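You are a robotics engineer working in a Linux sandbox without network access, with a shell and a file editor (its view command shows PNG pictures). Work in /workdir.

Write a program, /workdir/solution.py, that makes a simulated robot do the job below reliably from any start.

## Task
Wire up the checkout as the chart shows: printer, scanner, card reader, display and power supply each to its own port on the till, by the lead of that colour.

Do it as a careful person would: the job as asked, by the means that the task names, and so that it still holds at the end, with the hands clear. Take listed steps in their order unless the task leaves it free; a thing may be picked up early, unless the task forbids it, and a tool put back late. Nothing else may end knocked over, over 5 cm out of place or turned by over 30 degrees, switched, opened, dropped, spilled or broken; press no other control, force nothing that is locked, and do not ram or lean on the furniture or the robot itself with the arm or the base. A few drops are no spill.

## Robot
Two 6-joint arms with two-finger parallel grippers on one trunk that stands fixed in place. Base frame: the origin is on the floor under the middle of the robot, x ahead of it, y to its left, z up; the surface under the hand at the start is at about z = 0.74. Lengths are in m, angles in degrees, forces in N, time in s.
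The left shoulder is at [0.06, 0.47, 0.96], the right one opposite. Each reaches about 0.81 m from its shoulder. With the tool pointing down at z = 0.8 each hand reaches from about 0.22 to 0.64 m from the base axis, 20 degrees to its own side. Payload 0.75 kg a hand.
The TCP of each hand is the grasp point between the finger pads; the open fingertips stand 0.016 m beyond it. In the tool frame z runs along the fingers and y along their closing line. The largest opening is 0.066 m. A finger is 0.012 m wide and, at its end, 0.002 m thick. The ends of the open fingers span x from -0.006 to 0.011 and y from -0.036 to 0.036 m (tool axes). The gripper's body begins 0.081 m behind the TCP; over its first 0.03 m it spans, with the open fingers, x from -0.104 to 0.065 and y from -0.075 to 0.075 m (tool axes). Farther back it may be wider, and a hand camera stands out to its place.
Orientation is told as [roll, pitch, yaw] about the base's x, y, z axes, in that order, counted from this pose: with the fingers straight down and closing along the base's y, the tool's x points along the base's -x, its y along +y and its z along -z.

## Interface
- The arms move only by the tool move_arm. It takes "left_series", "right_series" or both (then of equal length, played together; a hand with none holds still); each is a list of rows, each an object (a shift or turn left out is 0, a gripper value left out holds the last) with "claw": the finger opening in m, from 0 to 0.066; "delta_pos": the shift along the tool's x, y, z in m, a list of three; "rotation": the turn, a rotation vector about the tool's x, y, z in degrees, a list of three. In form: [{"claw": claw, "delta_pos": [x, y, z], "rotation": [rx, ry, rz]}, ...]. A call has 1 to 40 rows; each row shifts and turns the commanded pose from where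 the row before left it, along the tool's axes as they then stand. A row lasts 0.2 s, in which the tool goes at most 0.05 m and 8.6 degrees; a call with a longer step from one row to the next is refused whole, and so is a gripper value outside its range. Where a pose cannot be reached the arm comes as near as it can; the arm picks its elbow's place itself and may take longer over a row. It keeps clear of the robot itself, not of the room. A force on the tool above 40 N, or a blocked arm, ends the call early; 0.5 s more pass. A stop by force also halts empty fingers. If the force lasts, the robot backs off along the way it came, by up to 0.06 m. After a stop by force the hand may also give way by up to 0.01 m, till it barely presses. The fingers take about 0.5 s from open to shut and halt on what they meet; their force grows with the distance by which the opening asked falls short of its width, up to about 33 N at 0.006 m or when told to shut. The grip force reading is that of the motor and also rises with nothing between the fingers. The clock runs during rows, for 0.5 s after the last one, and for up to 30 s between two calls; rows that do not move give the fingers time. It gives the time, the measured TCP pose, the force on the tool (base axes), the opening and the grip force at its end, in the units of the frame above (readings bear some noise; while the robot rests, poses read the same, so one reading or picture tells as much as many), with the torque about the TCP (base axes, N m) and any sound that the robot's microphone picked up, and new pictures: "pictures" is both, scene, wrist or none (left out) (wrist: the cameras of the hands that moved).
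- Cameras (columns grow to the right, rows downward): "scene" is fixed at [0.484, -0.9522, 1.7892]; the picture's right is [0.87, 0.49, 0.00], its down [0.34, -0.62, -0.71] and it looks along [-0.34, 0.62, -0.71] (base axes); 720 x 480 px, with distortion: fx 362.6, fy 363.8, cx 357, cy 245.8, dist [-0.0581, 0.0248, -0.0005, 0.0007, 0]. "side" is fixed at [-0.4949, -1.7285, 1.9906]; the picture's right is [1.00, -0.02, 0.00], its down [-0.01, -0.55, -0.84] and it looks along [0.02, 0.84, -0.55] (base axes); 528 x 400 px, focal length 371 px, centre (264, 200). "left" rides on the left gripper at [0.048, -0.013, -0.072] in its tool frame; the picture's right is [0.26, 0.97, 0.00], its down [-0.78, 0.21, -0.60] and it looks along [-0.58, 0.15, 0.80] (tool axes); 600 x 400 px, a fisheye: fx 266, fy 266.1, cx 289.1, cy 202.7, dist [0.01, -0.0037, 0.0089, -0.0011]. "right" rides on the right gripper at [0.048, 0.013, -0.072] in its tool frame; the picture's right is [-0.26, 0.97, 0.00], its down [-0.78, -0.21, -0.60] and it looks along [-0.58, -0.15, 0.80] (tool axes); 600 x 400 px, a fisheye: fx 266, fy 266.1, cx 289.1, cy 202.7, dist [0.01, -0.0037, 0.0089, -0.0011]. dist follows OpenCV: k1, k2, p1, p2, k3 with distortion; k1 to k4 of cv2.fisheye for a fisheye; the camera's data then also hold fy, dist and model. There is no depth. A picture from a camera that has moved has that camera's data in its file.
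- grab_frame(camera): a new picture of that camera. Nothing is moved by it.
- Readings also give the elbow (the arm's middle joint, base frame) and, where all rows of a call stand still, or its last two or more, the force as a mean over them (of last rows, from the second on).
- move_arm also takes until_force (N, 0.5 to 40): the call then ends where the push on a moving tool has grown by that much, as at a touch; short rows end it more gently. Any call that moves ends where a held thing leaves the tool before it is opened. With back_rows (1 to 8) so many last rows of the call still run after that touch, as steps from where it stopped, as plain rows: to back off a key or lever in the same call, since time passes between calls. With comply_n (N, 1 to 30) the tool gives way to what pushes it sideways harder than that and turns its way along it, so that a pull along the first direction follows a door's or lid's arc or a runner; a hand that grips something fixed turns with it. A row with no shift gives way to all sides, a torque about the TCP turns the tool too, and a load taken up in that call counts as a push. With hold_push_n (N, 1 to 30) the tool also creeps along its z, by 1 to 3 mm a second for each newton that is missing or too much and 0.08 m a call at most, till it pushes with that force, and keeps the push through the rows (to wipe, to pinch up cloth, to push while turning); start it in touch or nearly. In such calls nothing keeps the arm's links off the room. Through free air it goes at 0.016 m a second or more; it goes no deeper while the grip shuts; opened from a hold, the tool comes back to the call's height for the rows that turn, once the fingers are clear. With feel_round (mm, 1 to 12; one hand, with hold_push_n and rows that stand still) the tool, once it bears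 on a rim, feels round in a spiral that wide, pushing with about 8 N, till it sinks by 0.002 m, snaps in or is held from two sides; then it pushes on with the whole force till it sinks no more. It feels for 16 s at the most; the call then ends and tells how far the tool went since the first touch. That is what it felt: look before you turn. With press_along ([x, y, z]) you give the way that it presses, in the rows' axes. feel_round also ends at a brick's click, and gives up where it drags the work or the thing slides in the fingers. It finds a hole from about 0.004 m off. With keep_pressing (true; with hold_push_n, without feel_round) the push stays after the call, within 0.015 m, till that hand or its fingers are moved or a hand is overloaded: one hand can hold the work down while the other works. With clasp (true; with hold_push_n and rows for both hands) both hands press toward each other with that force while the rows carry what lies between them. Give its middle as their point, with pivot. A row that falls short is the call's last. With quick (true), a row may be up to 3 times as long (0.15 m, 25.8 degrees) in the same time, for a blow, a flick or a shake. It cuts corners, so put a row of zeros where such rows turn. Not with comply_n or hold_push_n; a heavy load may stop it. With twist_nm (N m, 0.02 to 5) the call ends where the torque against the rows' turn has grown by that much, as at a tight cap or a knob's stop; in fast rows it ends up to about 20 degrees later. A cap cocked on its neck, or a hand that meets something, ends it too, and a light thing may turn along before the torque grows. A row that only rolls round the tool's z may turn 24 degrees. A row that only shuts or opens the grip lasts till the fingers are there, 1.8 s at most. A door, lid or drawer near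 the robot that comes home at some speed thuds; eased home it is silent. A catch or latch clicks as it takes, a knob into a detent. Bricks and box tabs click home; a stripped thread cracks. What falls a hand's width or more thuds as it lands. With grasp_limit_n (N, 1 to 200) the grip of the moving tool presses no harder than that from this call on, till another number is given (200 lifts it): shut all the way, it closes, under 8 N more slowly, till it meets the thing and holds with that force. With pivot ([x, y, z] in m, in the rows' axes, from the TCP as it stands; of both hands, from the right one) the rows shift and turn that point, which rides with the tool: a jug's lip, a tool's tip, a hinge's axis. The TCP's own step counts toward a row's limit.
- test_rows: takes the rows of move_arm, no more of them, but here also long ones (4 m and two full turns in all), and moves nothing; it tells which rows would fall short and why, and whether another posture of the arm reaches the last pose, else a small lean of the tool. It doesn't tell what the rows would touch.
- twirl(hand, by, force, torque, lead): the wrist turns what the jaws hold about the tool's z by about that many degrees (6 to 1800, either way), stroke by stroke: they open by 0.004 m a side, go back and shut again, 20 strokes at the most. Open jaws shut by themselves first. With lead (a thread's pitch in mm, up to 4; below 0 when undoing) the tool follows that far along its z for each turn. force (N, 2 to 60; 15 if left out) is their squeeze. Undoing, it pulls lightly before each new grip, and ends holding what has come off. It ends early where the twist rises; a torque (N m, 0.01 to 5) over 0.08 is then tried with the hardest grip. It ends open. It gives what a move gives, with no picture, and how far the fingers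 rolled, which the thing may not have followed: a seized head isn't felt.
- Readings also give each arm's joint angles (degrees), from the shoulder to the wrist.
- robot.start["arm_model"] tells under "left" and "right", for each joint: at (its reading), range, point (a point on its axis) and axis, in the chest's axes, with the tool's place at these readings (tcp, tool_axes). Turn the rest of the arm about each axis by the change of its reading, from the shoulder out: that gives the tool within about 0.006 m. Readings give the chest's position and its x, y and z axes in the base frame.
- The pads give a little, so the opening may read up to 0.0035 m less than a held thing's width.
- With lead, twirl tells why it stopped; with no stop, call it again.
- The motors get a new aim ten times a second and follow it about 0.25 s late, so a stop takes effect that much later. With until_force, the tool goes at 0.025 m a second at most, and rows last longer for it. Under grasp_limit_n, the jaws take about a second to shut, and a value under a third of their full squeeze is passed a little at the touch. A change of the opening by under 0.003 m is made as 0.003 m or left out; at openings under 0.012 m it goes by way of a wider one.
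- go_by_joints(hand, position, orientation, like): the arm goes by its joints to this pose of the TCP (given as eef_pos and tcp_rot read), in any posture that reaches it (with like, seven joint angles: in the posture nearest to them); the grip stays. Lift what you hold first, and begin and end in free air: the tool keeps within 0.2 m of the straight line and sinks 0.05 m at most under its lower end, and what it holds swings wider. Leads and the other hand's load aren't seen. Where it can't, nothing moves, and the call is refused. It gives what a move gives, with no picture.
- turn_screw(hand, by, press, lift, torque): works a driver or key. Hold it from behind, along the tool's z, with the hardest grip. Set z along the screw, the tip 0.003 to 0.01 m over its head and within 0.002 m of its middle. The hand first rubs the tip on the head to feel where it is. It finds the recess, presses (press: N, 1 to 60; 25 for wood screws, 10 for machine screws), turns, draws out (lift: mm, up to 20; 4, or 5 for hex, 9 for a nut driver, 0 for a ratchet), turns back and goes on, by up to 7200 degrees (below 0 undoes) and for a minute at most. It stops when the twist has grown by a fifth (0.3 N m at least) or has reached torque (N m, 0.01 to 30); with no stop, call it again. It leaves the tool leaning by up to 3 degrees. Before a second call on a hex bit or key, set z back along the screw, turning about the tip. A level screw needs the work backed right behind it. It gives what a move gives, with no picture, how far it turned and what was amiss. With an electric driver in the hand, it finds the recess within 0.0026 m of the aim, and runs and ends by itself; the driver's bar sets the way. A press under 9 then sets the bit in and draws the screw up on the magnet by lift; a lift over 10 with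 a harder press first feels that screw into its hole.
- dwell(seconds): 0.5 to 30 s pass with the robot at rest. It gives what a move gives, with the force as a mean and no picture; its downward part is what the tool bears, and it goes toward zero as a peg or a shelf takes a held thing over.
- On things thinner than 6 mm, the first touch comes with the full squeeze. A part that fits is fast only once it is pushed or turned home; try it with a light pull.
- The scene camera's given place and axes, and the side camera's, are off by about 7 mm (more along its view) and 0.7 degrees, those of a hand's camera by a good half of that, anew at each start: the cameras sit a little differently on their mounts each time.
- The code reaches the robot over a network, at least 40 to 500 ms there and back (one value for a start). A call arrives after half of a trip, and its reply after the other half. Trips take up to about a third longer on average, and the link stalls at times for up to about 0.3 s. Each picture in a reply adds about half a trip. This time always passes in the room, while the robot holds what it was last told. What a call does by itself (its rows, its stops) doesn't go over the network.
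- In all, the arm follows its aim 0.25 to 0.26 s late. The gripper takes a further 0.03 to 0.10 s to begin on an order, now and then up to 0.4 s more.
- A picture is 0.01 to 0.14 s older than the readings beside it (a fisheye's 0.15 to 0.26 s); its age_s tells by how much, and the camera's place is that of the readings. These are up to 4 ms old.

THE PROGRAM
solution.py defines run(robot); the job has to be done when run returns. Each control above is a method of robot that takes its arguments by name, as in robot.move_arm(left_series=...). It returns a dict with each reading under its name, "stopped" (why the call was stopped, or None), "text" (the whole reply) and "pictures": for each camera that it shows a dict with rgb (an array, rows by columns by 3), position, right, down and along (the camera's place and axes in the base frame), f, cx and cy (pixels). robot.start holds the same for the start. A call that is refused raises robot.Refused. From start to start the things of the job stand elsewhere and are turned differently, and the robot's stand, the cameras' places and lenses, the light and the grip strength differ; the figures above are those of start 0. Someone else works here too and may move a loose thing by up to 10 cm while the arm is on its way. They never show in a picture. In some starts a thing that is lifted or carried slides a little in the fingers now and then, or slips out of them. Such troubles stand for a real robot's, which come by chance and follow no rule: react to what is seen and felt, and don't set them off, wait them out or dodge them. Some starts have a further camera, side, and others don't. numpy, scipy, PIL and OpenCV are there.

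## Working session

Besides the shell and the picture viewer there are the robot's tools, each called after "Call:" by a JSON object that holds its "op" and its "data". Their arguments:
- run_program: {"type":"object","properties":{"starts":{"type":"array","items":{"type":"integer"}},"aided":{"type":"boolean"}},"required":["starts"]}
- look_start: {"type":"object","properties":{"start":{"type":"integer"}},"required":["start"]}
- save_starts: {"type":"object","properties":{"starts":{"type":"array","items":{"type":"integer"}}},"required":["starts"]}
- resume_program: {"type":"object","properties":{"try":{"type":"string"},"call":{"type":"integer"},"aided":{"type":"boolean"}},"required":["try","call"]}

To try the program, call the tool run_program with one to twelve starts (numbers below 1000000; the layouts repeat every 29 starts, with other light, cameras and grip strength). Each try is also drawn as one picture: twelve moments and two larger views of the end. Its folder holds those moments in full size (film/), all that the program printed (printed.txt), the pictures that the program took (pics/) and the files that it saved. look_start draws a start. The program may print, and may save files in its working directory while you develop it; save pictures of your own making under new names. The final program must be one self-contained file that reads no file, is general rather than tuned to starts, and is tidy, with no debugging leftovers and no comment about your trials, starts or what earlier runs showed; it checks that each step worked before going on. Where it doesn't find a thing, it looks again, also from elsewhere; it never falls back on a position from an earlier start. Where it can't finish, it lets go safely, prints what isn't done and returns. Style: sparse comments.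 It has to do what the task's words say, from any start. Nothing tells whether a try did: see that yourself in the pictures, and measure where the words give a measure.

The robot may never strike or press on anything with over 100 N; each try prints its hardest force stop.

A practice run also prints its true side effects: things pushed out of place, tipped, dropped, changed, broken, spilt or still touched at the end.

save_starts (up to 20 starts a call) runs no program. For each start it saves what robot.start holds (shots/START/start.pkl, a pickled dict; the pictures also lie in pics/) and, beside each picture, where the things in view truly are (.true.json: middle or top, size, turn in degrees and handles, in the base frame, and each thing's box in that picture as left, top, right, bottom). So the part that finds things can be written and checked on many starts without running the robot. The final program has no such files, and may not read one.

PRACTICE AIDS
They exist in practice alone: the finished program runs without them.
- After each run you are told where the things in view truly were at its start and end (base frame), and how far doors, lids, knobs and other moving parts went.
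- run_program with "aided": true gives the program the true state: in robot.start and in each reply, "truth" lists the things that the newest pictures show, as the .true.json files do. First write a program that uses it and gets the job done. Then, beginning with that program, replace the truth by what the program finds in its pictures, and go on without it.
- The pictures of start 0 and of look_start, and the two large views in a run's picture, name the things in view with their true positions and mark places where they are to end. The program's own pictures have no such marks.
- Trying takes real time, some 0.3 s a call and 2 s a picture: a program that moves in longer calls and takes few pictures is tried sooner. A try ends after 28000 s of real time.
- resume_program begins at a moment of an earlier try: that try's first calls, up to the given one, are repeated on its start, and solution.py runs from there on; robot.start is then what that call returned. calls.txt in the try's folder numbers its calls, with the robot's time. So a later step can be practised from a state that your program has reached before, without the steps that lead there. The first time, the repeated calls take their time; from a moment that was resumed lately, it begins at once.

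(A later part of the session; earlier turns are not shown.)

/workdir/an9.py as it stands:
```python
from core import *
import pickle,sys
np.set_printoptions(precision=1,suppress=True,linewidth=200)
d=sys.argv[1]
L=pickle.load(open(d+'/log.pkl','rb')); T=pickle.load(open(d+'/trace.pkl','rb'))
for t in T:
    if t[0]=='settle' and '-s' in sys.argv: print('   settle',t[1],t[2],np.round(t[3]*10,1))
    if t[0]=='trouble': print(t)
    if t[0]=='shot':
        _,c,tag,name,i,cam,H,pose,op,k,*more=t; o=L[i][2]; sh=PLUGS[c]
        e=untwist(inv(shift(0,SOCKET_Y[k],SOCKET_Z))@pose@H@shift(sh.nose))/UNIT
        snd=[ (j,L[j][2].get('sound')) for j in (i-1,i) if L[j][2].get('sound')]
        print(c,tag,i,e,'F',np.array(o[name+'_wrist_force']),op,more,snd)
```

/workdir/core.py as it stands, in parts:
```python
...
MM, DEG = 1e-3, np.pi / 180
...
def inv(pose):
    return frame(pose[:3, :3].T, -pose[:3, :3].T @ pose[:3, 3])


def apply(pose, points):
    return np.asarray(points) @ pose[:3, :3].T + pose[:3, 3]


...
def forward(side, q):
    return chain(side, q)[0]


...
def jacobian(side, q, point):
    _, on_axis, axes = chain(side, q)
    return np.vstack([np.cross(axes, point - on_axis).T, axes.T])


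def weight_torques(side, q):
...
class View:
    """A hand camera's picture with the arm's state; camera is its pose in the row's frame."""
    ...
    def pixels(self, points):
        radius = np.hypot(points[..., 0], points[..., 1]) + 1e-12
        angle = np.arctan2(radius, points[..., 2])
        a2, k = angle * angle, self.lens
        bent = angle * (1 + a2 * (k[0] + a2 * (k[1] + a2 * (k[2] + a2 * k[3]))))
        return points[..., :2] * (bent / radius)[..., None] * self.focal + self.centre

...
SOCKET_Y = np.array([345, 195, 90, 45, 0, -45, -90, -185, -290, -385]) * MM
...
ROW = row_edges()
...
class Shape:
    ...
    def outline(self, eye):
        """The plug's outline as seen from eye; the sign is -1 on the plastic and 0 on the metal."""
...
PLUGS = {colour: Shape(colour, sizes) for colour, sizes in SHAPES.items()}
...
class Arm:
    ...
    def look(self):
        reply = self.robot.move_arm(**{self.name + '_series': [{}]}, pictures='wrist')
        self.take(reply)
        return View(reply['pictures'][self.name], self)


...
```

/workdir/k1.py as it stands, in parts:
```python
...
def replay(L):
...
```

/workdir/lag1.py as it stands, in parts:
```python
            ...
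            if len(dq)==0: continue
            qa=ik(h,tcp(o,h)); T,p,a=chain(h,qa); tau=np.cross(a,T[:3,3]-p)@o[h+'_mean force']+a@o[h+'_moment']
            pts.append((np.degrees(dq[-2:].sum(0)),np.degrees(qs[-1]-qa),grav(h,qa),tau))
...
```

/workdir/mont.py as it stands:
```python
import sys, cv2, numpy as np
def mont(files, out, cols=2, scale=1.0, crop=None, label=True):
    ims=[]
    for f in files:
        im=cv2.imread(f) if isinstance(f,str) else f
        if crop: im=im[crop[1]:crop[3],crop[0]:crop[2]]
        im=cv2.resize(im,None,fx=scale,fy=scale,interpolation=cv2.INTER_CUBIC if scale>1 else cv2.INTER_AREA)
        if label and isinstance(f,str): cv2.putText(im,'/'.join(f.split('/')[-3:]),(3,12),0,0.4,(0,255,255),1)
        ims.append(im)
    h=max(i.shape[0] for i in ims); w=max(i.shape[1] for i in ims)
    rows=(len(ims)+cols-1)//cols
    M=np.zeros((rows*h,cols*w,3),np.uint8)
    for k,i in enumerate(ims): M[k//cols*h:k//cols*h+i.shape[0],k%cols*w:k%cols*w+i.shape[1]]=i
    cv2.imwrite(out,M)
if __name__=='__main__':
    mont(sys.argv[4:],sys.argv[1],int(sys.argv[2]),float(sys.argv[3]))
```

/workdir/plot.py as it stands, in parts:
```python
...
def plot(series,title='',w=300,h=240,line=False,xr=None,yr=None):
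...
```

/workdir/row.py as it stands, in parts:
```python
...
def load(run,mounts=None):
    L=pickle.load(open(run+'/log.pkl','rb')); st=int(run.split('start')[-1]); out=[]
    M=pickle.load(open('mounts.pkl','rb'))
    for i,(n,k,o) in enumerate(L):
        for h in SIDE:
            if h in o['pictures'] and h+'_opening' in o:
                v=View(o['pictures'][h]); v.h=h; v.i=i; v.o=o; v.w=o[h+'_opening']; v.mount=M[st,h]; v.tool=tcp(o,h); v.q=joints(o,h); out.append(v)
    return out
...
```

View /workdir/v/a.png

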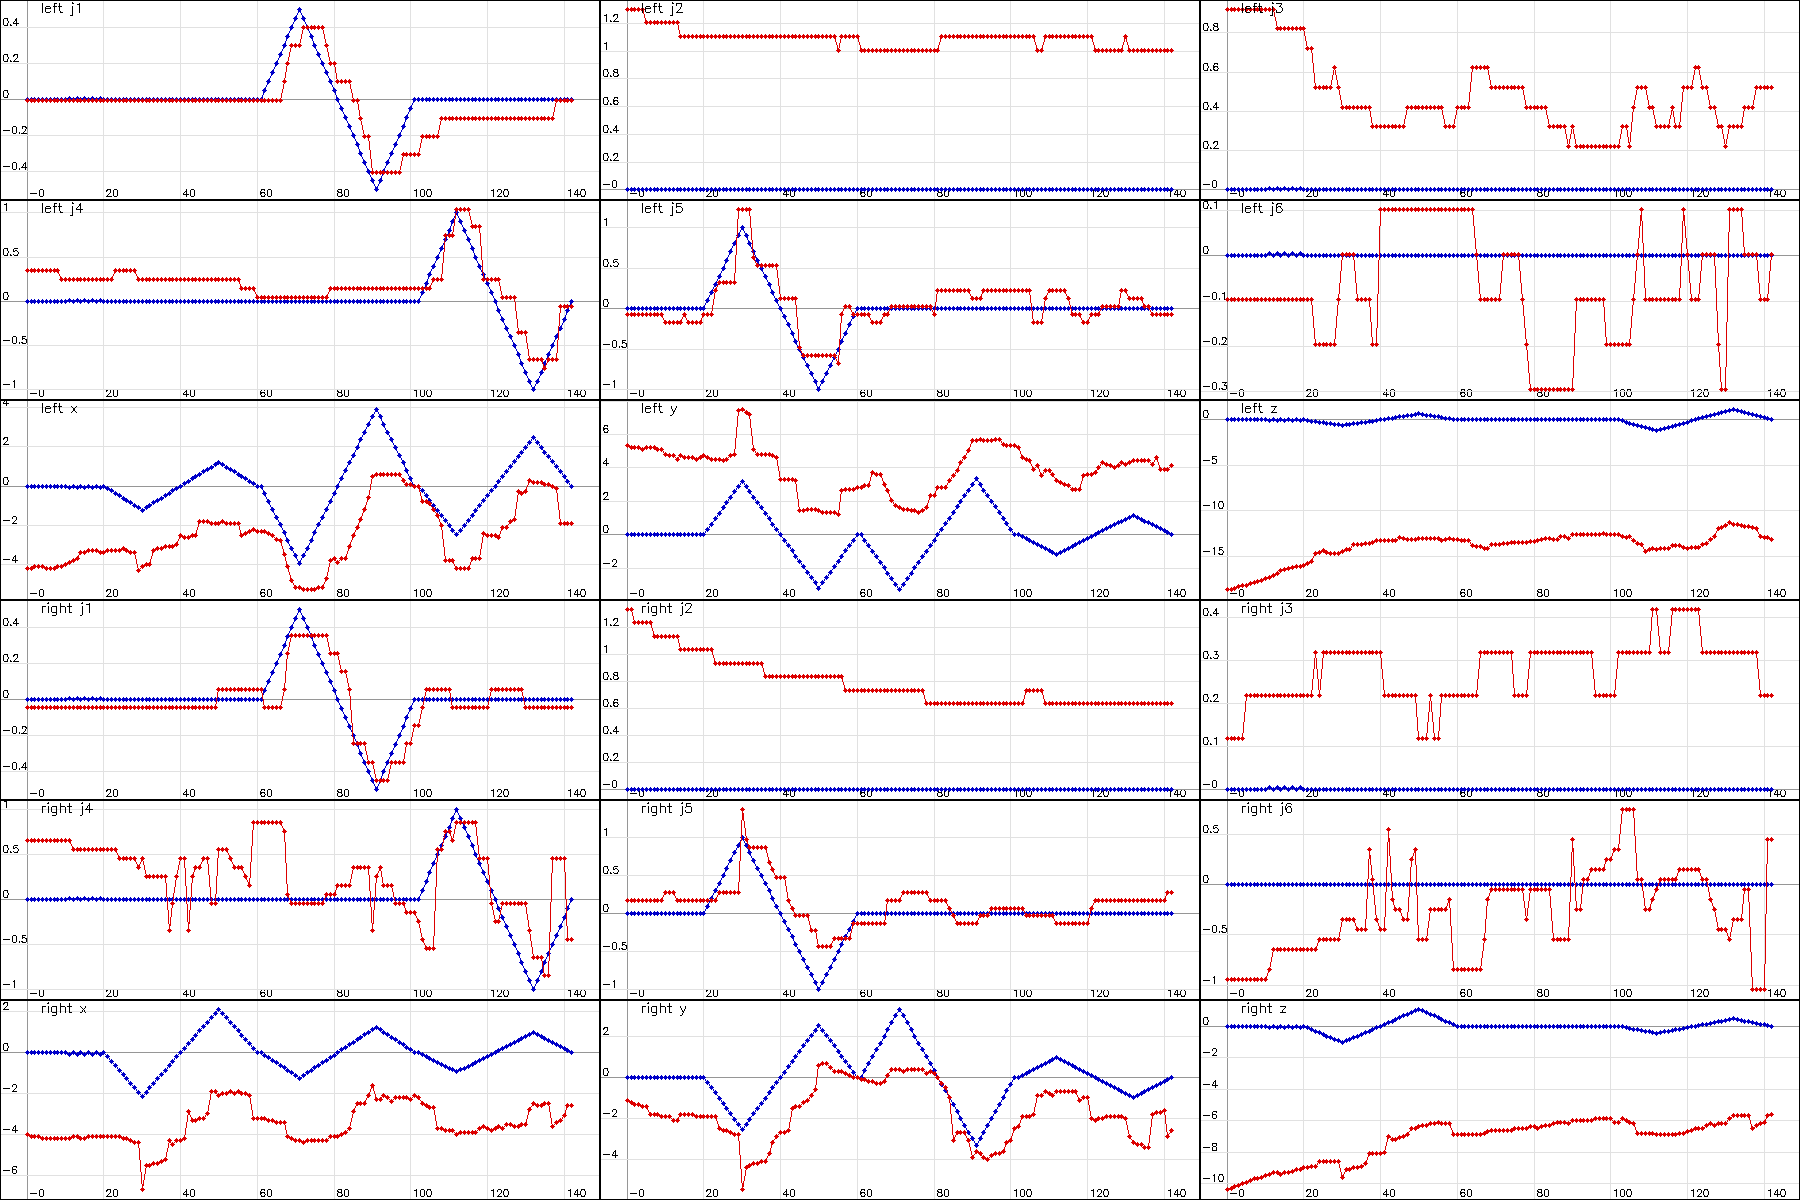

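```bash
cd /workdir && cat > vw.py <<'E'
from core import *
import pickle,sys
from mont import mont
class FA: pass
def shots(d):
    L=pickle.load(open(d+'/log.pkl','rb')); T=pickle.load(open(d+'/trace.pkl','rb')); cal=[t for t in T if t[0]=='cal'][0]
    for t in T:
        if t[0]!='shot': continue
        _,c,tag,name,i,cam,H,pose,op,k,*more=t
        a=FA(); a.mount=cal[2][name=='right'][2]; a.q=a.reading=None; a.opening=op; a.pose=lambda:pose
        v=View(L[i][2]['pictures'][name],a); v.raw=L[i][2]['pictures'][name]['rgb']; v.camera=cam; v.c=c; v.tag=tag; v.H=H; v.k=k; v.name=name; v.tool=pose; v.reply=L[i][2]; v.row=cal[1]
        yield v
def crop(v,size=55,px=440,dots=True,gain=None):
    sh=PLUGS[v.c]; T=inv(v.arm.mount)@v.H; c=v.pixels(apply(T,[0,0,0])); s=px/2/size
    A=np.array([[-s,0,px/2+s*c[0]],[0,-s,px/2+s*c[1]]]); im=cv2.warpAffine(v.raw.astype(np.float32),A,(px,px),flags=cv2.INTER_CUBIC).clip(0,255)
    im=(255*(im/255)**0.6).astype(np.uint8)[...,::-1].copy()
    if dots:
        E=sh.outline(inv(T)[:3,3])
        for u in v.pixels(apply(T,E.at[E.clear])): cv2.circle(im,tuple((A@np.r_[u,1]).round().astype(int).tolist()),1,(0,255,0),-1)
        for u in v.pixels(apply(inv(v.camera),ROW.at)):
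            if np.abs(u).max()<2000: cv2.circle(im,tuple((A@np.r_[u,1]).round().astype(int).tolist()),1,(255,0,255),-1)
    cv2.putText(im,f'{v.c} {v.tag} {v.k} {v.name}',(3,14),0,.5,(0,255,255)); return im
if __name__=='__main__':
    tags=sys.argv[2].split(',')
    mont([crop(v) for v in shots(sys.argv[1]) if v.tag in tags],'v/a.png',int(sys.argv[3]))
E
python vw.py runs/009_start30 gap,d0,d4 4
```

```text
(no output)
```

View /workdir/v/a.png

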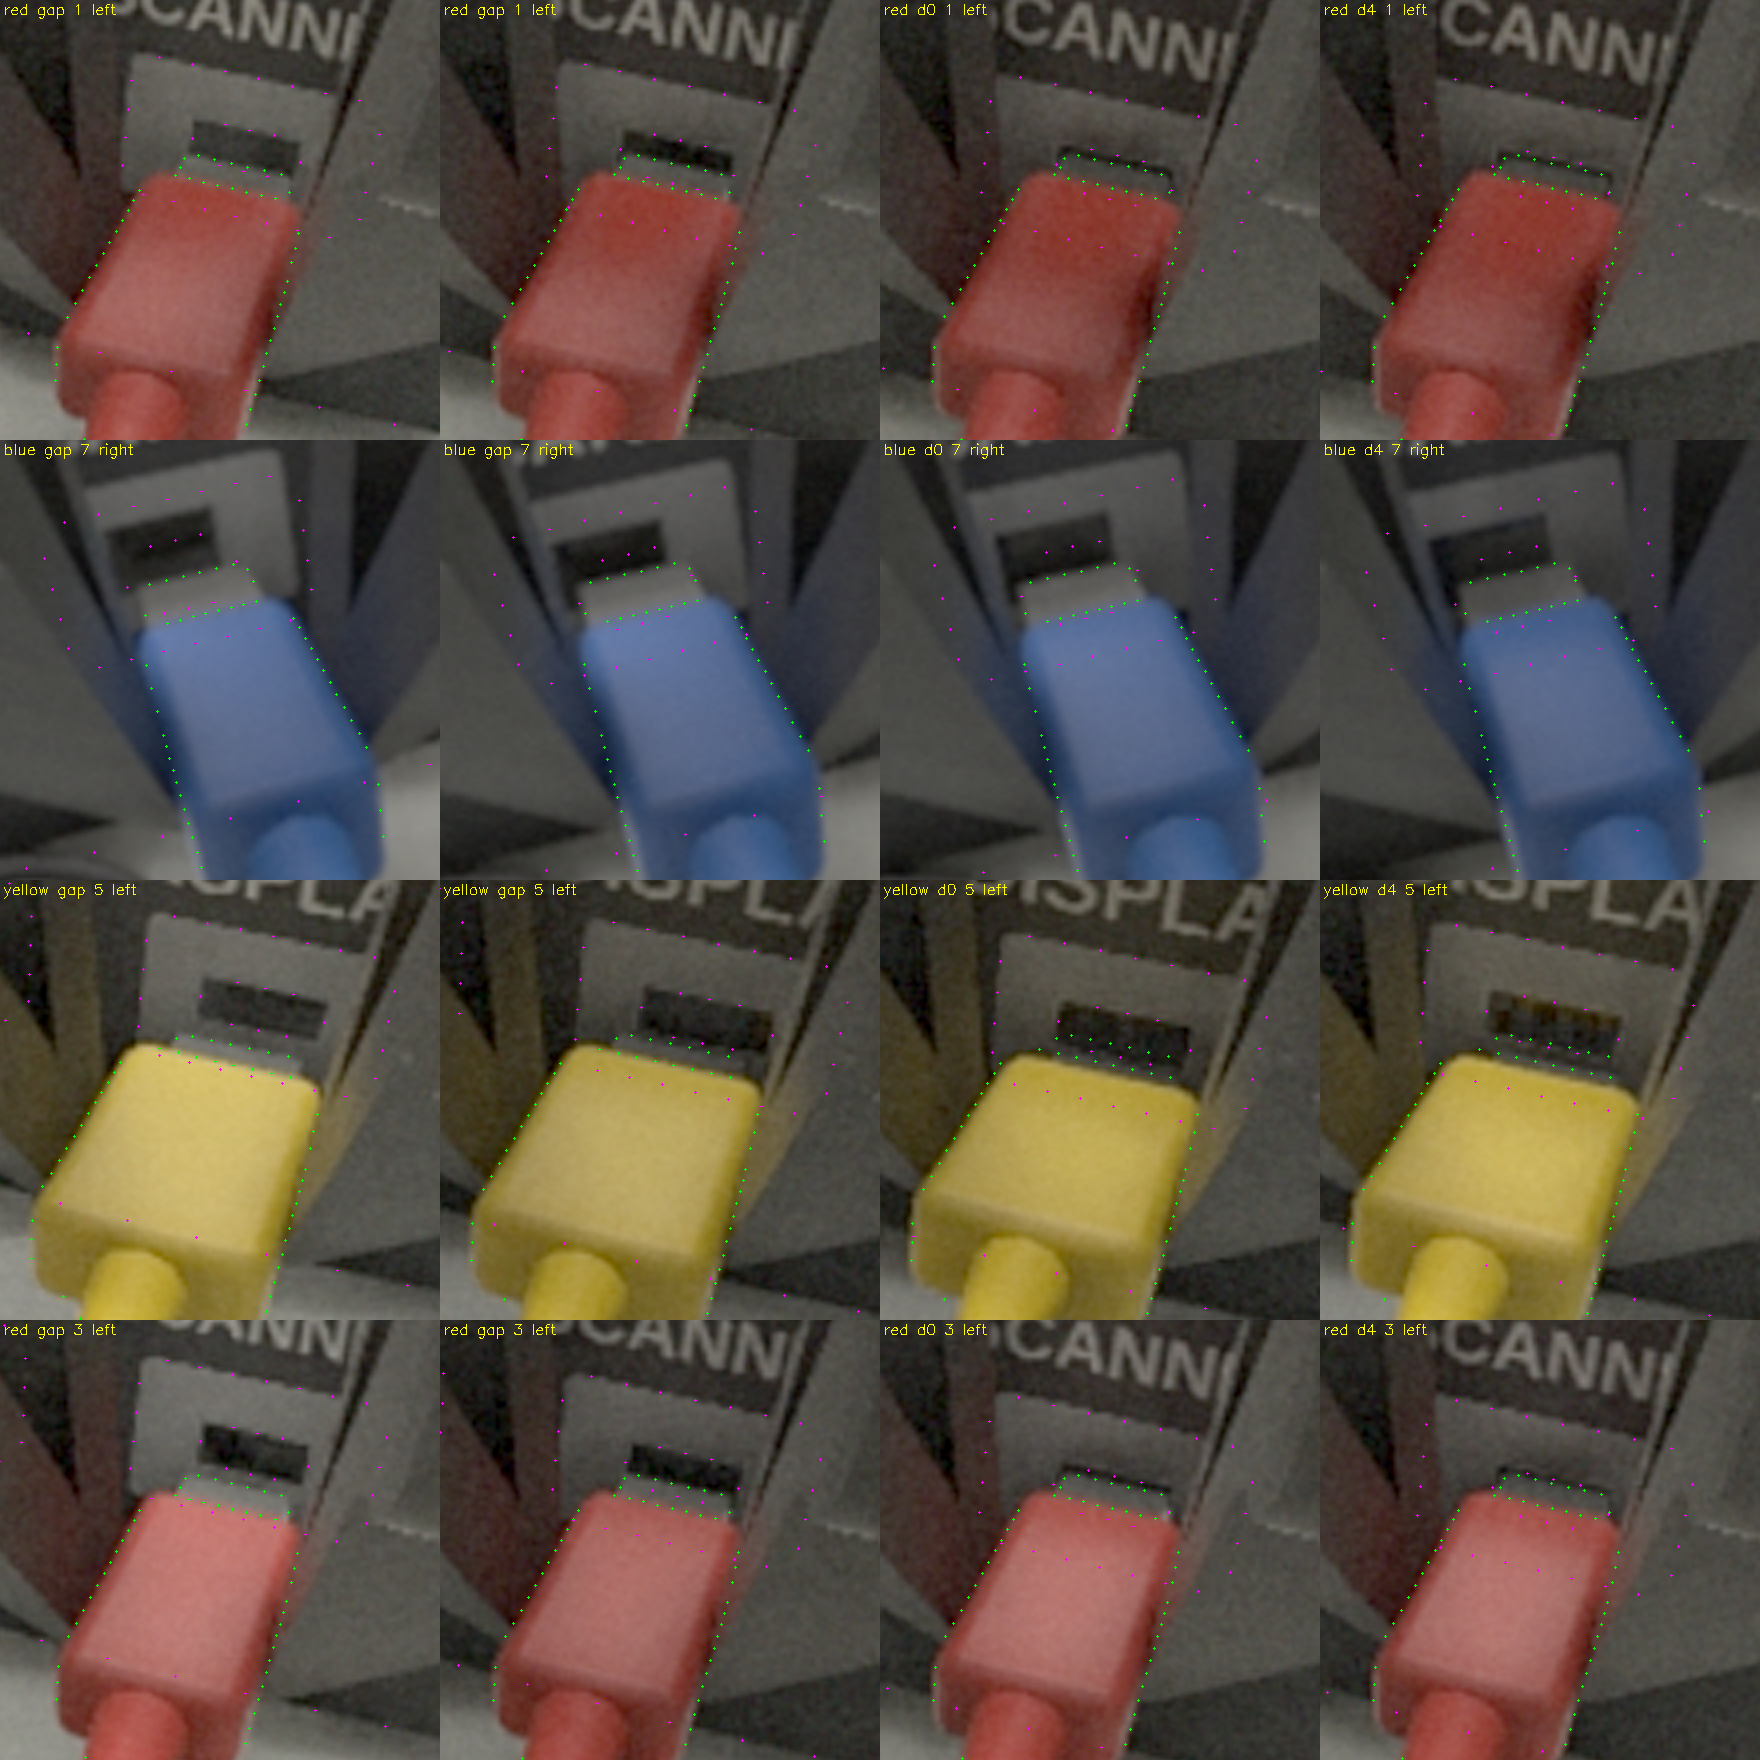

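```bash
cd /workdir && python an9.py runs/009_start30 | tail -18 | sed 's/np.int64//g'; python an9.py runs/009_start29 | sed 's/np.int64//g' | grep -vE " d(2|6|12|20|30) | open | after "; python an9.py runs/009_start41 | sed 's/np.int64//g'| grep -vE " d(2|6|12|20|30) | open | after "
```

```text
yellow open 227 [  0.4 -31.   -9.2   0.2   2.   -2.8] F [-3.1  6.2  0.5] 0.0299 [] []
yellow after 229 [ -8.3 -30.7  30.6   0.3   2.1  -2.9] F [-3.   3.1 -1.3] 0.0299 [] []
red lift 243 [-27.6 158.3  12.1   0.4   2.2  33.5] F [-0.6  0.4 -0.7] 0.0156 [(38), (39)] []
red gap 254 [-9.4 -0.1 -1.2  0.7  1.1  0.7] F [ 0.4 -1.2  0. ] 0.0156 [(30), (40), array([-0.3, -0.4, -0.1, -0. ,  0.2, -0. ]), (84), (90)] []
red gap 264 [-4.1 -0.5 -1.  -0.5  0.5 -0.1] F [ 0.9 -1.3 -0.6] 0.0156 [(33), (43), array([ 0.4, -0.1, -0.1,  0.1,  0.1,  0. ]), (80), (88)] []
red d0 274 [-0.2 -0.7  0.  -0.3  0.   0.3] F [-4.1  5.9  4.5] 0.0156 [] []
red d2 276 [-0.  -0.9 -0.   0.1  0.2 -0.1] F [-6.   4.6  2. ] 0.0156 [] []
red d4 278 [ 0.8 -0.7 -0.2  0.2  0.2  0.2] F [-9.9  9.   7.3] 0.0156 [] []
red d6 280 [ 1.3 -0.7 -0.4  0.3  0.2  0.4] F [-16.6  12.5  11. ] 0.0156 [] []
red d9 282 [ 1.9 -1.1 -3.3  0.2  0.8  0.7] F [-17.7  15.6  10.8] 0.016 [] []
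red d12 284 [ 2.4 -1.1 -5.3  0.5  1.   0.6] F [-19.7  15.5  10.7] 0.016 [] []
red d16 286 [ 2.8 -1.2 -7.   0.7  1.1  0.6] F [-21.1  16.6   9.6] 0.016 [] []
red d20 288 [  4.4  -1.1 -10.3   0.8   1.4   0.6] F [-21.2  17.    9.5] 0.016 [] []
red d25 290 [  5.6  -1.2 -12.2   0.9   1.9   0.6] F [-25.   18.9   7.9] 0.016 [] []
red d30 292 [  7.4  -1.4 -15.1   1.3   2.5   0.8] F [-28.6  21.8   9.9] 0.016 [] []
red relax 294 [  6.8  -0.8 -14.6   1.5   2.6   1.1] F [-4.4  4.1 -1.8] 0.016 [] []
red open 296 [  7.5  -2.8 -14.2   1.    2.4   0.9] F [ 0.5 -0.2 -1.3] 0.0299 [] []
red after 298 [-3.7 -3.1 28.1  0.9  2.4  0.8] F [-0.8  1.6 -0.5] 0.0299 [] []
red lift 51 [-118.9  171.4   16.6   -1.6    1.9  115. ] F [-0.9  0.5 -0.7] 0.0159 [(38), (39)] []
red gap 62 [-8.   0.1 -0.8 -0.2 -4.3  0.4] F [ 1.  -0.5 -0.6] 0.0159 [(35), (42), array([-0.8,  0.1, -1.5, -0. ,  0.2, -0.1]), (62), (62)] []
red gap 72 [-2.5 -0.4  0.7 -0.1  0.5 -0.1] F [ 1.8 -0.3 -0.7] 0.0159 [(37), (42), array([ 0. ,  0.3, -0.2,  0. ,  0. , -0. ]), (70), (71)] []
red d0 82 [-0.7  1.6 -0.4  0.1  0.3  0. ] F [-3.3  2.4  1.1] 0.0159 [] []
red d4 86 [-0.   0.6 -1.   0.2  0.4  0.2] F [-13.    5.7   6.5] 0.0159 [] []
red d9 90 [ 0.5  0.5 -3.3  0.6  1.   0. ] F [-16.7   8.2   6.2] 0.0159 [] []
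red d16 94 [ 3.4 -0.5 -8.3  0.6  1.6  0. ] F [-18.5   8.5   6.1] 0.0159 [] []
red d25 98 [  5.7  -0.7 -13.1   1.    2.4   0. ] F [-23.8  10.1   4.8] 0.0159 [] []
red d36 102 [ 10.5  -1.  -18.6   1.3   3.4   0.1] F [-27.8  11.1   3.3] 0.0159 [] []
red d42 104 [ 13.4  -0.8 -20.5   1.7   4.1  -0.1] F [-29.9  11.5   3.6] 0.0159 [] []
red relax 106 [ 12.4  -0.  -20.4   1.9   4.1   0.3] F [ 0.  -1.1  0.8] 0.0159 [] []
blue lift 124 [-190.1   62.1   13.9   -2.     1.1   81.9] F [-1.  -1.2 -1.4] 0.0138 [(35), (40)] []
blue gap 135 [-10.7  -1.2  -2.   -0.    0.6  -0. ] F [-0.8 -0.3 -1.2] 0.0138 [(28), (41), array([-0.5, -0.8, -1.3, -0. ,  0.1,  0. ]), (122), (125)] []
blue gap 145 [-4.6 -0.6 -1.   0.3 -0.3  0.2] F [ 0.9 -0.5 -2.2] 0.0138 [(31), (42), array([-0.2, -0.1,  0.2, -0. , -0.1,  0. ]), (119), (120)] []
blue d0 152 [-1.3  0.6 -1.3 -0.1  0.2 -0.1] F [-3.2 -3.9  0.1] 0.0138 [] []
blue d4 156 [ 0.8  0.5 -2.2 -0.1  0.6 -0.3] F [-8.  -6.4  4.9] 0.0138 [] []
blue d9 160 [ 1.1  0.8 -2.5 -0.3  0.6 -0.2] F [-16.4 -10.9   9.8] 0.0138 [] []
blue d16 164 [ 2.   0.9 -7.1 -0.6  1.1 -0.3] F [-18.2 -13.2   8.4] 0.0139 [] []
blue d25 168 [  5.1   1.4 -14.7  -1.3   2.1  -0.2] F [-20.5 -13.3   2.6] 0.0139 [] []
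blue d36 172 [  9.7   1.7 -19.5  -1.7   2.9  -0.1] F [-25.2 -14.    3.6] 0.014 [] []
blue d42 174 [ 14.6  15.7 -10.1  -0.6   2.    1.3] F [-21.1  -8.5  -2.5] 0.0139 [] []
blue relax 176 [14.3 15.9 -9.7 -0.8  1.9  1.3] F [ 1.4  0.7 -0.7] 0.0139 [] []
yellow lift 195 [-192.4  140.3   12.6    1.9    1.6  -92.7] F [-0.4  0.5 -2.4] 0.0198 [(34), (45)] []
yellow gap 206 [-9.3 -1.4  3.1 -0.8  0.8 -0.6] F [-1.3  2.2 -0.2] 0.0198 [(32), (41), array([-0.6,  0.8, -0.5, -0. ,  0.3, -0. ]), (99), (102)] []
yellow gap 214 [-3.7  0.  -0.5  0.   0.2 -0.4] F [ 3.5 -5.3 -1.2] 0.0198 [(28), (39), array([-0.1, -0.1, -0.3,  0. , -0. , -0. ]), (100), (102)] []
yellow d0 224 [-1.6  0.4 -0.8  0.1  0.1  0. ] F [-4.6  7.5  1. ] 0.0198 [] []
yellow d4 228 [-0.1 -1.3 -0.9  0.2  0.1 -0.1] F [-7.9  8.8  2.1] 0.0198 [] []
yellow d9 232 [-0.1 -1.8 -1.3  0.4  0.8  0.5] F [-15.7  16.6   7.3] 0.0198 [] []
yellow d16 236 [ 1.2 -2.4 -6.7  1.   1.1  0.7] F [-20.7  22.3   7.4] 0.0199 [] []
yellow d25 240 [  5.   -3.1 -14.    1.4   2.    0.7] F [-22.8  22.1   6.3] 0.0202 [] []
yellow d36 244 [ 10.   -3.9 -19.2   1.8   2.9   0.3] F [-27.7  27.4   4.4] 0.0202 [] []
red lift 50 [-124.2  206.7   13.4   -1.     2.6  109.7] F [ 0.9 -1.5 -1.5] 0.0158 [(40), (40)] []
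red gap 61 [-7.6  1.8  0.6  0.2 -1.   1.1] F [ 1.3 -1.5 -0.8] 0.0158 [(30), (42), array([ 0.3, -0. , -0.1,  0. ,  0.2, -0. ]), (40), (40)] []
red gap 64 [-4.4 -0.4  0.3 -0.2 -0.3 -0.4] F [-1.7  1.  -0.8] 0.0158 [(34), (43), array([ 0. ,  0. , -0.2,  0. ,  0.2,  0. ]), (40), (40)] []
red d0 74 [-0.  -0.6 -0.1 -0.2 -0.2  0.2] F [-4.6  3.7  4.6] 0.0158 [] []
red d4 78 [ 0.8 -0.5 -0.2  0.   0.1  0.2] F [-9.6  7.1  7.2] 0.0158 [] []
red d9 82 [ 2.  -0.4 -2.4  0.3  0.6  0.2] F [-15.3   8.9  11. ] 0.0158 [] []
red d16 86 [ 2.5 -0.8 -5.9  0.5  1.1  0.3] F [-19.   12.    9.8] 0.0158 [] []
red d25 90 [  5.3  -0.8 -11.4   1.    1.9   0.3] F [-24.3  12.6   7.3] 0.0158 [] []
red d36 94 [  7.4  -0.7 -14.8   1.5   2.8   0.2] F [-30.   14.7   2.3] 0.0158 [] []
red relax 96 [  7.1  -0.5 -14.8   1.5   2.9   0.3] F [-0.1 -0.4 -0.8] 0.0158 [] []
blue lift 113 [-178.3   45.1   18.4   -2.2    0.8  117.1] F [ 0.4  1.2 -1.5] 0.0137 [(35), (40)] []
blue gap 124 [-8.6  0.  -2.3 -1.2  0.6  0.5] F [-0.6 -0.5 -0.5] 0.0137 [(25), (36), array([-0.9, -0.3, -1.6, -0.1,  0.2,  0.1]), (115), (117)] []
blue gap 126 [-3.9  0.1  0.3  1.1 -0.2  0. ] F [-0.5 -0.7 -0.5] 0.0137 [(29), (40), array([-0.1, -0.3, -0.1,  0. ,  0.1,  0.1]), (114), (116)] []
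blue d0 132 [-0.4  1.  -1.  -0.1  0.   0.1] F [-2.1 -2.3  0.9] 0.0137 [] []
blue d4 136 [ 2.5 -0.1 -0.4 -0.1  0.1  0.1] F [-6.4 -3.3  0.8] 0.0137 [] []
blue d9 140 [ 4.7  0.3 -1.1 -0.2  0.3 -0.3] F [-11.   -8.4   8.6] 0.0137 [] []
blue d16 144 [ 7.   0.3 -1.9 -0.4  0.6 -0.3] F [-21.2 -12.1  15.9] 0.0137 [] []
grey lift 168 [ -83.2 -487.9   13.1    2.7    1.8  -93.6] F [ 2.   1.4 -1.4] 0.0158 [(21), (34)] []
grey gap 179 [-7.1 -1.3  0.8 -0.5  0.7 -1.1] F [ 0.5 -0.1 -0.9] 0.0158 [(25), (34), array([ 0. , -0.7, -0. ,  0. ,  0.3, -0.1]), (105), (121)] []
grey gap 189 [-1.8 -0.3  1.  -0.1 -0.2  0.2] F [ 0.3  0.8 -0.3] 0.0158 [(34), (39), array([ 0. , -0.2,  0. , -0. ,  0. ,  0. ]), (127), (138)] []
grey d0 199 [-2.1 -0.7 -3.6 -0.3  0.1  0.3] F [1.  1.1 1.3] 0.0158 [] []
grey d4 203 [ 0.3  1.  -4.4 -0.1  0.4  0.5] F [-5.5 -8.5  0.8] 0.0158 [] []
grey d9 207 [ 0.2  4.9 -6.2 -0.1  0.5  1. ] F [-7.3 -7.   2.1] 0.0158 [] []
grey d16 211 [ 0.5 10.2 -3.3 -0.1  0.4  0.9] F [-9.7 -6.1  7.7] 0.0158 [] []
grey d25 215 [ 0.6 13.2 -3.5 -0.   0.6  1.9] F [-13.  -12.    6.7] 0.0158 [] []
grey d36 219 [ 0.2 19.4 -9.5 -0.5  1.4  2.5] F [-15.  -10.3   1.7] 0.0158 [] []
grey d42 221 [  0.3  22.7 -11.4  -0.6   1.7   2.8] F [-16.7 -11.6   2.1] 0.0158 [] []
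grey relax 223 [ -0.2  21.4 -13.5  -0.8   1.9   2.9] F [-2.1 -3.5 -0.2] 0.0158 [] []
red lift 244 [-79.4 303.    9.4   0.3   2.8  93.7] F [ 0.  -0.7 -1.8] 0.0158 [(37), (37)] []
red gap 255 [-9.2 -0.3  1.1 -0.4  1.   0.8] F [ 1.9 -4.  -0.5] 0.0158 [(31), (39), array([-0.1, -0.1,  0. ,  0.1,  0.3,  0. ]), (59), (64)] []
red gap 265 [-2.3 -1.9  1.7 -0.2  0.2 -0.1] F [ 1.6 -1.5  0. ] 0.0158 [(35), (41), array([ 0.2, -0.1, -0.1, -0. ,  0.1, -0. ]), (62), (67)] []
red d0 268 [-0.7 -1.3 -0.  -0.  -0.1 -0. ] F [-5.9  7.   6.2] 0.0158 [] []
red d4 272 [-0.6 -1.4  0.   0.2  0.4  0.1] F [-9.3 10.   5.4] 0.0158 [] []
red d9 276 [-0.7 -1.6 -3.4  0.4  0.6  0.3] F [-11.7  11.7   7. ] 0.0158 [] []
red d16 280 [ 0.4 -1.6 -7.   0.9  1.   0.3] F [-17.2  15.2   1.9] 0.0158 [] []
red d25 284 [  2.8  -1.7 -13.1   1.3   1.8   0.2] F [-16.4  12.5  -6.3] 0.0158 [] []
red d36 288 [  7.9  -1.9 -19.2   1.6   2.6   0.3] F [-25.8  22.7   6.1] 0.0162 [] []
red d42 290 [  7.5  -1.5 -18.8   2.2   3.3   0.4] F [-28.   24.9  -7.7] 0.0158 [] []
red relax 292 [  7.1  -1.2 -18.9   2.3   3.3   0.4] F [-0.5  0.8 -2.6] 0.0158 [] []
```

```bash
cd /workdir && cat > k2.py <<'E'
from k1 import *
D=[]
for st in (29,30,41):
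    for h,s,q,d,w,k,o in replay(pickle.load(open(f'runs/009_start{st}/log.pkl','rb'))):
        if o['stopped']: print(st,o['stopped']); break
        if h+'_mean force' in o and np.linalg.norm(w[:3])>4: D.append(np.r_[d/DEG,jacobian(s,q,forward(s,q)[:3,3]).T@w,weight_torques(s,q)])
D=np.array(D); ims=[]
for j in range(6):
    A=np.c_[D[:,6+j],D[:,12+j]]; c=np.linalg.lstsq(A,D[:,j],rcond=None)[0]; print(j,c,np.std(A@c-D[:,j]))
    ims.append(plot([(D[:,6+j],D[:,j]-c[1]*D[:,12+j])],f'j{j+1}',w=400,h=300))
mont(ims,'v/a.png',3)
E
python k2.py
```

```text
29 stopped in row 2 (left hand): the force on the tool passed its limit at 40 N (the readings are from after the stop); the commanded pose is now the measured one
41 stopped in row 2 (right hand): the force on the tool passed its limit at 42 N (the readings are from after the stop); the commanded pose is now the measured one
0 [-0.846  0.   ] 0.409237192480643
1 [-0.145 -0.057] 0.3256071546059381
2 [-0.237 -0.138] 0.4232190916502329
3 [-0.625  0.031] 0.3571403498443113
4 [-0.352  2.731] 0.3316211225127863
5 [-7.549 24.965] 0.5043789073699732
```

View /workdir/v/a.png

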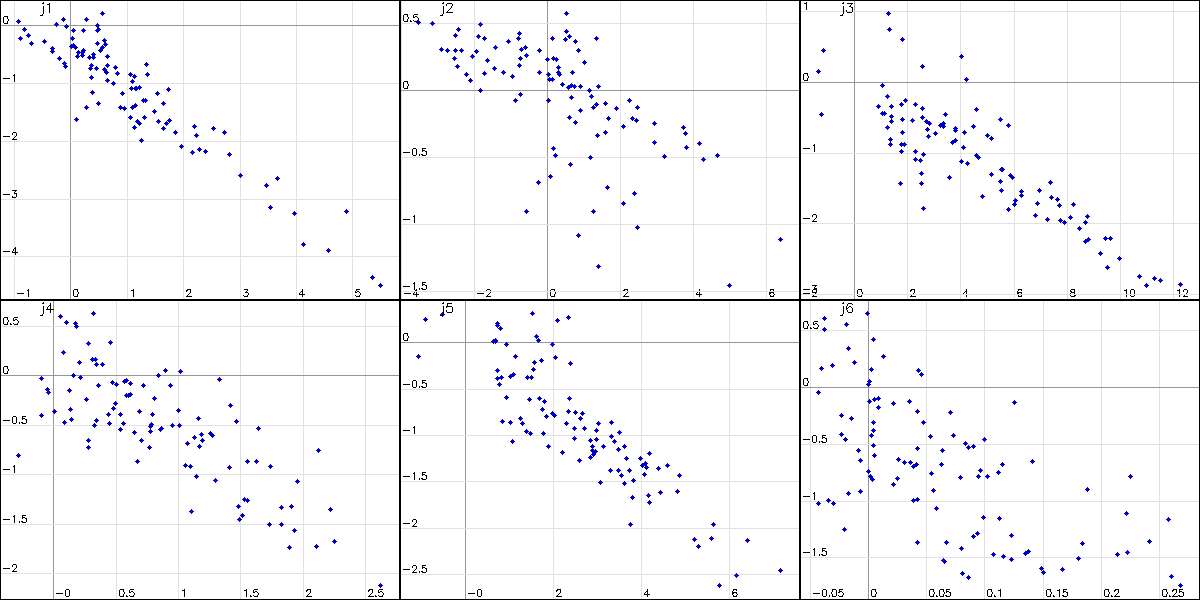

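```bash
cd /workdir && python an9.py runs/009_start41 | sed 's/np.int64//g' | grep -A22 "blue lift" | tail -14; python - <<'E'
from vw import *
np.set_printoptions(precision=1,suppress=True,linewidth=200)
V=[v for v in shots('runs/009_start41') if v.c=='blue']
for v in V:
    for t in v.reply['truth']:
        if t['name']=='blue plug' and t['centre'][2]>0.76: print(v.tag,(apply(inv(v.row),t['centre'])-[0,SOCKET_Y[7],0.04])*1000,t)
mont([crop(v) for v in V if v.tag in('d0','d4','d9','d12','d16','open','after')],'v/a.png',4)
L=pickle.load(open('runs/009_start41/log.pkl','rb'))
for i in (144,145): print(L[i][2]['text'])
E
```

```text
blue d16 144 [ 7.   0.3 -1.9 -0.4  0.6 -0.3] F [-21.2 -12.1  15.9] 0.0137 [] []
blue d20 146 [ 7.1  0.8 -3.4 -0.6  1.  -0.4] F [-26.1 -16.5  19.5] 0.014 [] []
('trouble', 'blue', 'stopped in row 2 (right hand): the force on the tool passed its limit at 42 N (the readings are from after the stop); the commanded pose is now the measured one')
blue open 149 [ 7.7  1.9 -3.1 -0.6  1.  -0.3] F [0.6 1.3 0.5] 0.0299 [] []
blue after 151 [-1.6  1.7 34.  -0.4  1.  -0.3] F [ 1.2  0.7 -1.2] 0.0299 [] []
grey lift 168 [ -83.2 -487.9   13.1    2.7    1.8  -93.6] F [ 2.   1.4 -1.4] 0.0158 [(21), (34)] []
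grey gap 179 [-7.1 -1.3  0.8 -0.5  0.7 -1.1] F [ 0.5 -0.1 -0.9] 0.0158 [(25), (34), array([ 0. , -0.7, -0. ,  0. ,  0.3, -0.1]), (105), (121)] []
grey gap 189 [-1.8 -0.3  1.  -0.1 -0.2  0.2] F [ 0.3  0.8 -0.3] 0.0158 [(34), (39), array([ 0. , -0.2,  0. , -0. ,  0. ,  0. ]), (127), (138)] []
grey d0 199 [-2.1 -0.7 -3.6 -0.3  0.1  0.3] F [1.  1.1 1.3] 0.0158 [] []
grey d2 201 [ 0.3 -1.2 -4.7 -0.2  0.4  0.3] F [-3.1 -3.8  1.5] 0.0158 [] []
grey d4 203 [ 0.3  1.  -4.4 -0.1  0.4  0.5] F [-5.5 -8.5  0.8] 0.0158 [] []
grey d6 205 [ 0.2  2.3 -3.4  0.   0.4  0.4] F [-5.9 -6.5  0. ] 0.0158 [] []
grey d9 207 [ 0.2  4.9 -6.2 -0.1  0.5  1. ] F [-7.3 -7.   2.1] 0.0158 [] []
grey d12 209 [ 0.4  7.5 -2.9  0.2  0.7  0.9] F [-8.8 -7.5 -0.1] 0.0158 [] []
lift [-166.9   19.6   19.4] {'name': 'blue plug', 'centre': [0.278, -0.174, 0.798], 'size': [0.015, 0.013, 0.053], 'yaw': 28.0, 'tilt': 90, 'foot_top_z': [0.791, 0.805]}
gap [-37.   -1.7  -0.6] {'name': 'blue plug', 'centre': [0.408, -0.195, 0.778], 'size': [0.015, 0.013, 0.053], 'yaw': -89.0, 'tilt': 91, 'foot_top_z': [0.771, 0.785]}
gap [-31.   -1.7   1.4] {'name': 'blue plug', 'centre': [0.414, -0.195, 0.78], 'size': [0.015, 0.013, 0.053], 'yaw': -89.0, 'tilt': 92, 'foot_top_z': [0.772, 0.787]}
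d0 [-27.   -0.7   0.4] {'name': 'blue plug', 'centre': [0.418, -0.194, 0.779], 'size': [0.015, 0.013, 0.053], 'yaw': -89.0, 'tilt': 92, 'foot_top_z': [0.771, 0.786]}
d2 [-25.   -1.7   0.4] {'name': 'blue plug', 'centre': [0.42, -0.195, 0.779], 'size': [0.015, 0.013, 0.053], 'yaw': -89.0, 'tilt': 91, 'foot_top_z': [0.772, 0.787]}
d4 [-24.   -1.7   0.4] {'name': 'blue plug', 'centre': [0.421, -0.195, 0.779], 'size': [0.015, 0.013, 0.053], 'yaw': -89.0, 'tilt': 92, 'foot_top_z': [0.772, 0.787]}
d6 [-23.   -1.7   0.4] {'name': 'blue plug', 'centre': [0.422, -0.195, 0.779], 'size': [0.015, 0.013, 0.053], 'yaw': -90.0, 'tilt': 92, 'foot_top_z': [0.772, 0.787]}
d9 [-22.   -1.8   0.4] {'name': 'blue plug', 'centre': [0.423, -0.195, 0.779], 'size': [0.015, 0.013, 0.053], 'yaw': -90.0, 'tilt': 92, 'foot_top_z': [0.771, 0.786]}
d12 [-20.   -1.8   0.4] {'name': 'blue plug', 'centre': [0.425, -0.195, 0.779], 'size': [0.015, 0.013, 0.053], 'yaw': -91.0, 'tilt': 93, 'foot_top_z': [0.771, 0.787]}
d16 [-20.   -1.8  -0.6] {'name': 'blue plug', 'centre': [0.425, -0.195, 0.778], 'size': [0.015, 0.013, 0.053], 'yaw': -91.0, 'tilt': 94, 'foot_top_z': [0.77, 0.787]}
d20 [-20.   -1.8  -1.6] {'name': 'blue plug', 'centre': [0.425, -0.195, 0.777], 'size': [0.015, 0.013, 0.053], 'yaw': -91.0, 'tilt': 96, 'foot_top_z': [0.768, 0.787]}
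open [-21.   -2.8   0.4] {'name': 'blue plug', 'centre': [0.424, -0.196, 0.779], 'size': [0.015, 0.013, 0.053], 'yaw': -89.0, 'tilt': 92, 'foot_top_z': [0.771, 0.787]}
after [-21.   -2.8   0.4] {'name': 'blue plug', 'centre': [0.424, -0.196, 0.779], 'size': [0.015, 0.013, 0.053], 'yaw': -89.0, 'tilt': 92, 'foot_top_z': [0.771, 0.787]}
time_s: 234.5
left_eef_pos: [0.3014, 0.3974, 0.9821]
left_tcp_rot: [-0.2, -0.4, 4.6]
left_wrist_force: [-0.3, 0.1, 0.0]
left_mean force: [0.14, 0.39, 0.19]
left_moment: [0.0, 0.0, 0.02]
left_opening: 0.0299
left_finger_force: 0.1
left_joint angles: [16.7, -18.4, 0.0, 124.2, 0.1, 73.8, 21.2]
left_elbow: [0.0241, 0.4811, 1.263]
right_eef_pos: [0.4264, -0.1985, 0.7894]
right_tcp_rot: [-4.1, -26.2, 6.8]
right_wrist_force: [-21.2, -12.1, 15.9]
right_mean force: [-20.14, -12.23, 16.0]
right_moment: [-0.1, -0.09, -0.11]
right_opening: 0.0137
right_finger_force: 33.5
right_joint angles: [44.8, 28.4, 0.0, 110.9, -42.6, 28.8, 74.6]
right_elbow: [0.1982, -0.333, 1.1961]
right joints allow a turn about the tool's z of: [100.0, -250.0]
chest position: [-0.0006, -0.0002, 0.9599]
chest axes: [[1.0, 0.0, 0.0006], [0.0, 1.0, 0.0001], [-0.0006, -0.0001, 1.0]]
head pan, tilt: [1.7, 52.1]
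time_s: 235.9
left_eef_pos: [0.3014, 0.3974, 0.9821]
left_tcp_rot: [-0.2, -0.4, 4.6]
left_wrist_force: [0.1, -0.3, 0.5]
left_moment: [-0.01, -0.01, 0.01]
left_opening: 0.0299
left_finger_force: 0.2
left_joint angles: [16.7, -18.4, 0.0, 124.2, 0.1, 73.8, 21.2]
left_elbow: [0.0241, 0.4811, 1.263]
right_eef_pos: [0.4266, -0.198, 0.7883]
right_tcp_rot: [-4.3, -25.7, 6.9]
right_wrist_force: [-26.0, -14.9, 19.1]
right_moment: [-0.06, -0.01, -0.1]
right_opening: 0.014
right_finger_force: 33.0
right_joint angles: [44.7, 28.7, 0.0, 110.4, -41.6, 29.2, 73.4]
right_elbow: [0.2, -0.332, 1.1942]
right joints allow a turn about the tool's z of: [100.0, -250.0]
chest position: [-0.0007, -0.0003, 0.9599]
chest axes: [[1.0, 0.0, 0.0008], [0.0, 1.0, 0.0002], [-0.0008, -0.0002, 1.0]]
head pan, tilt: [1.7, 52.1]
```

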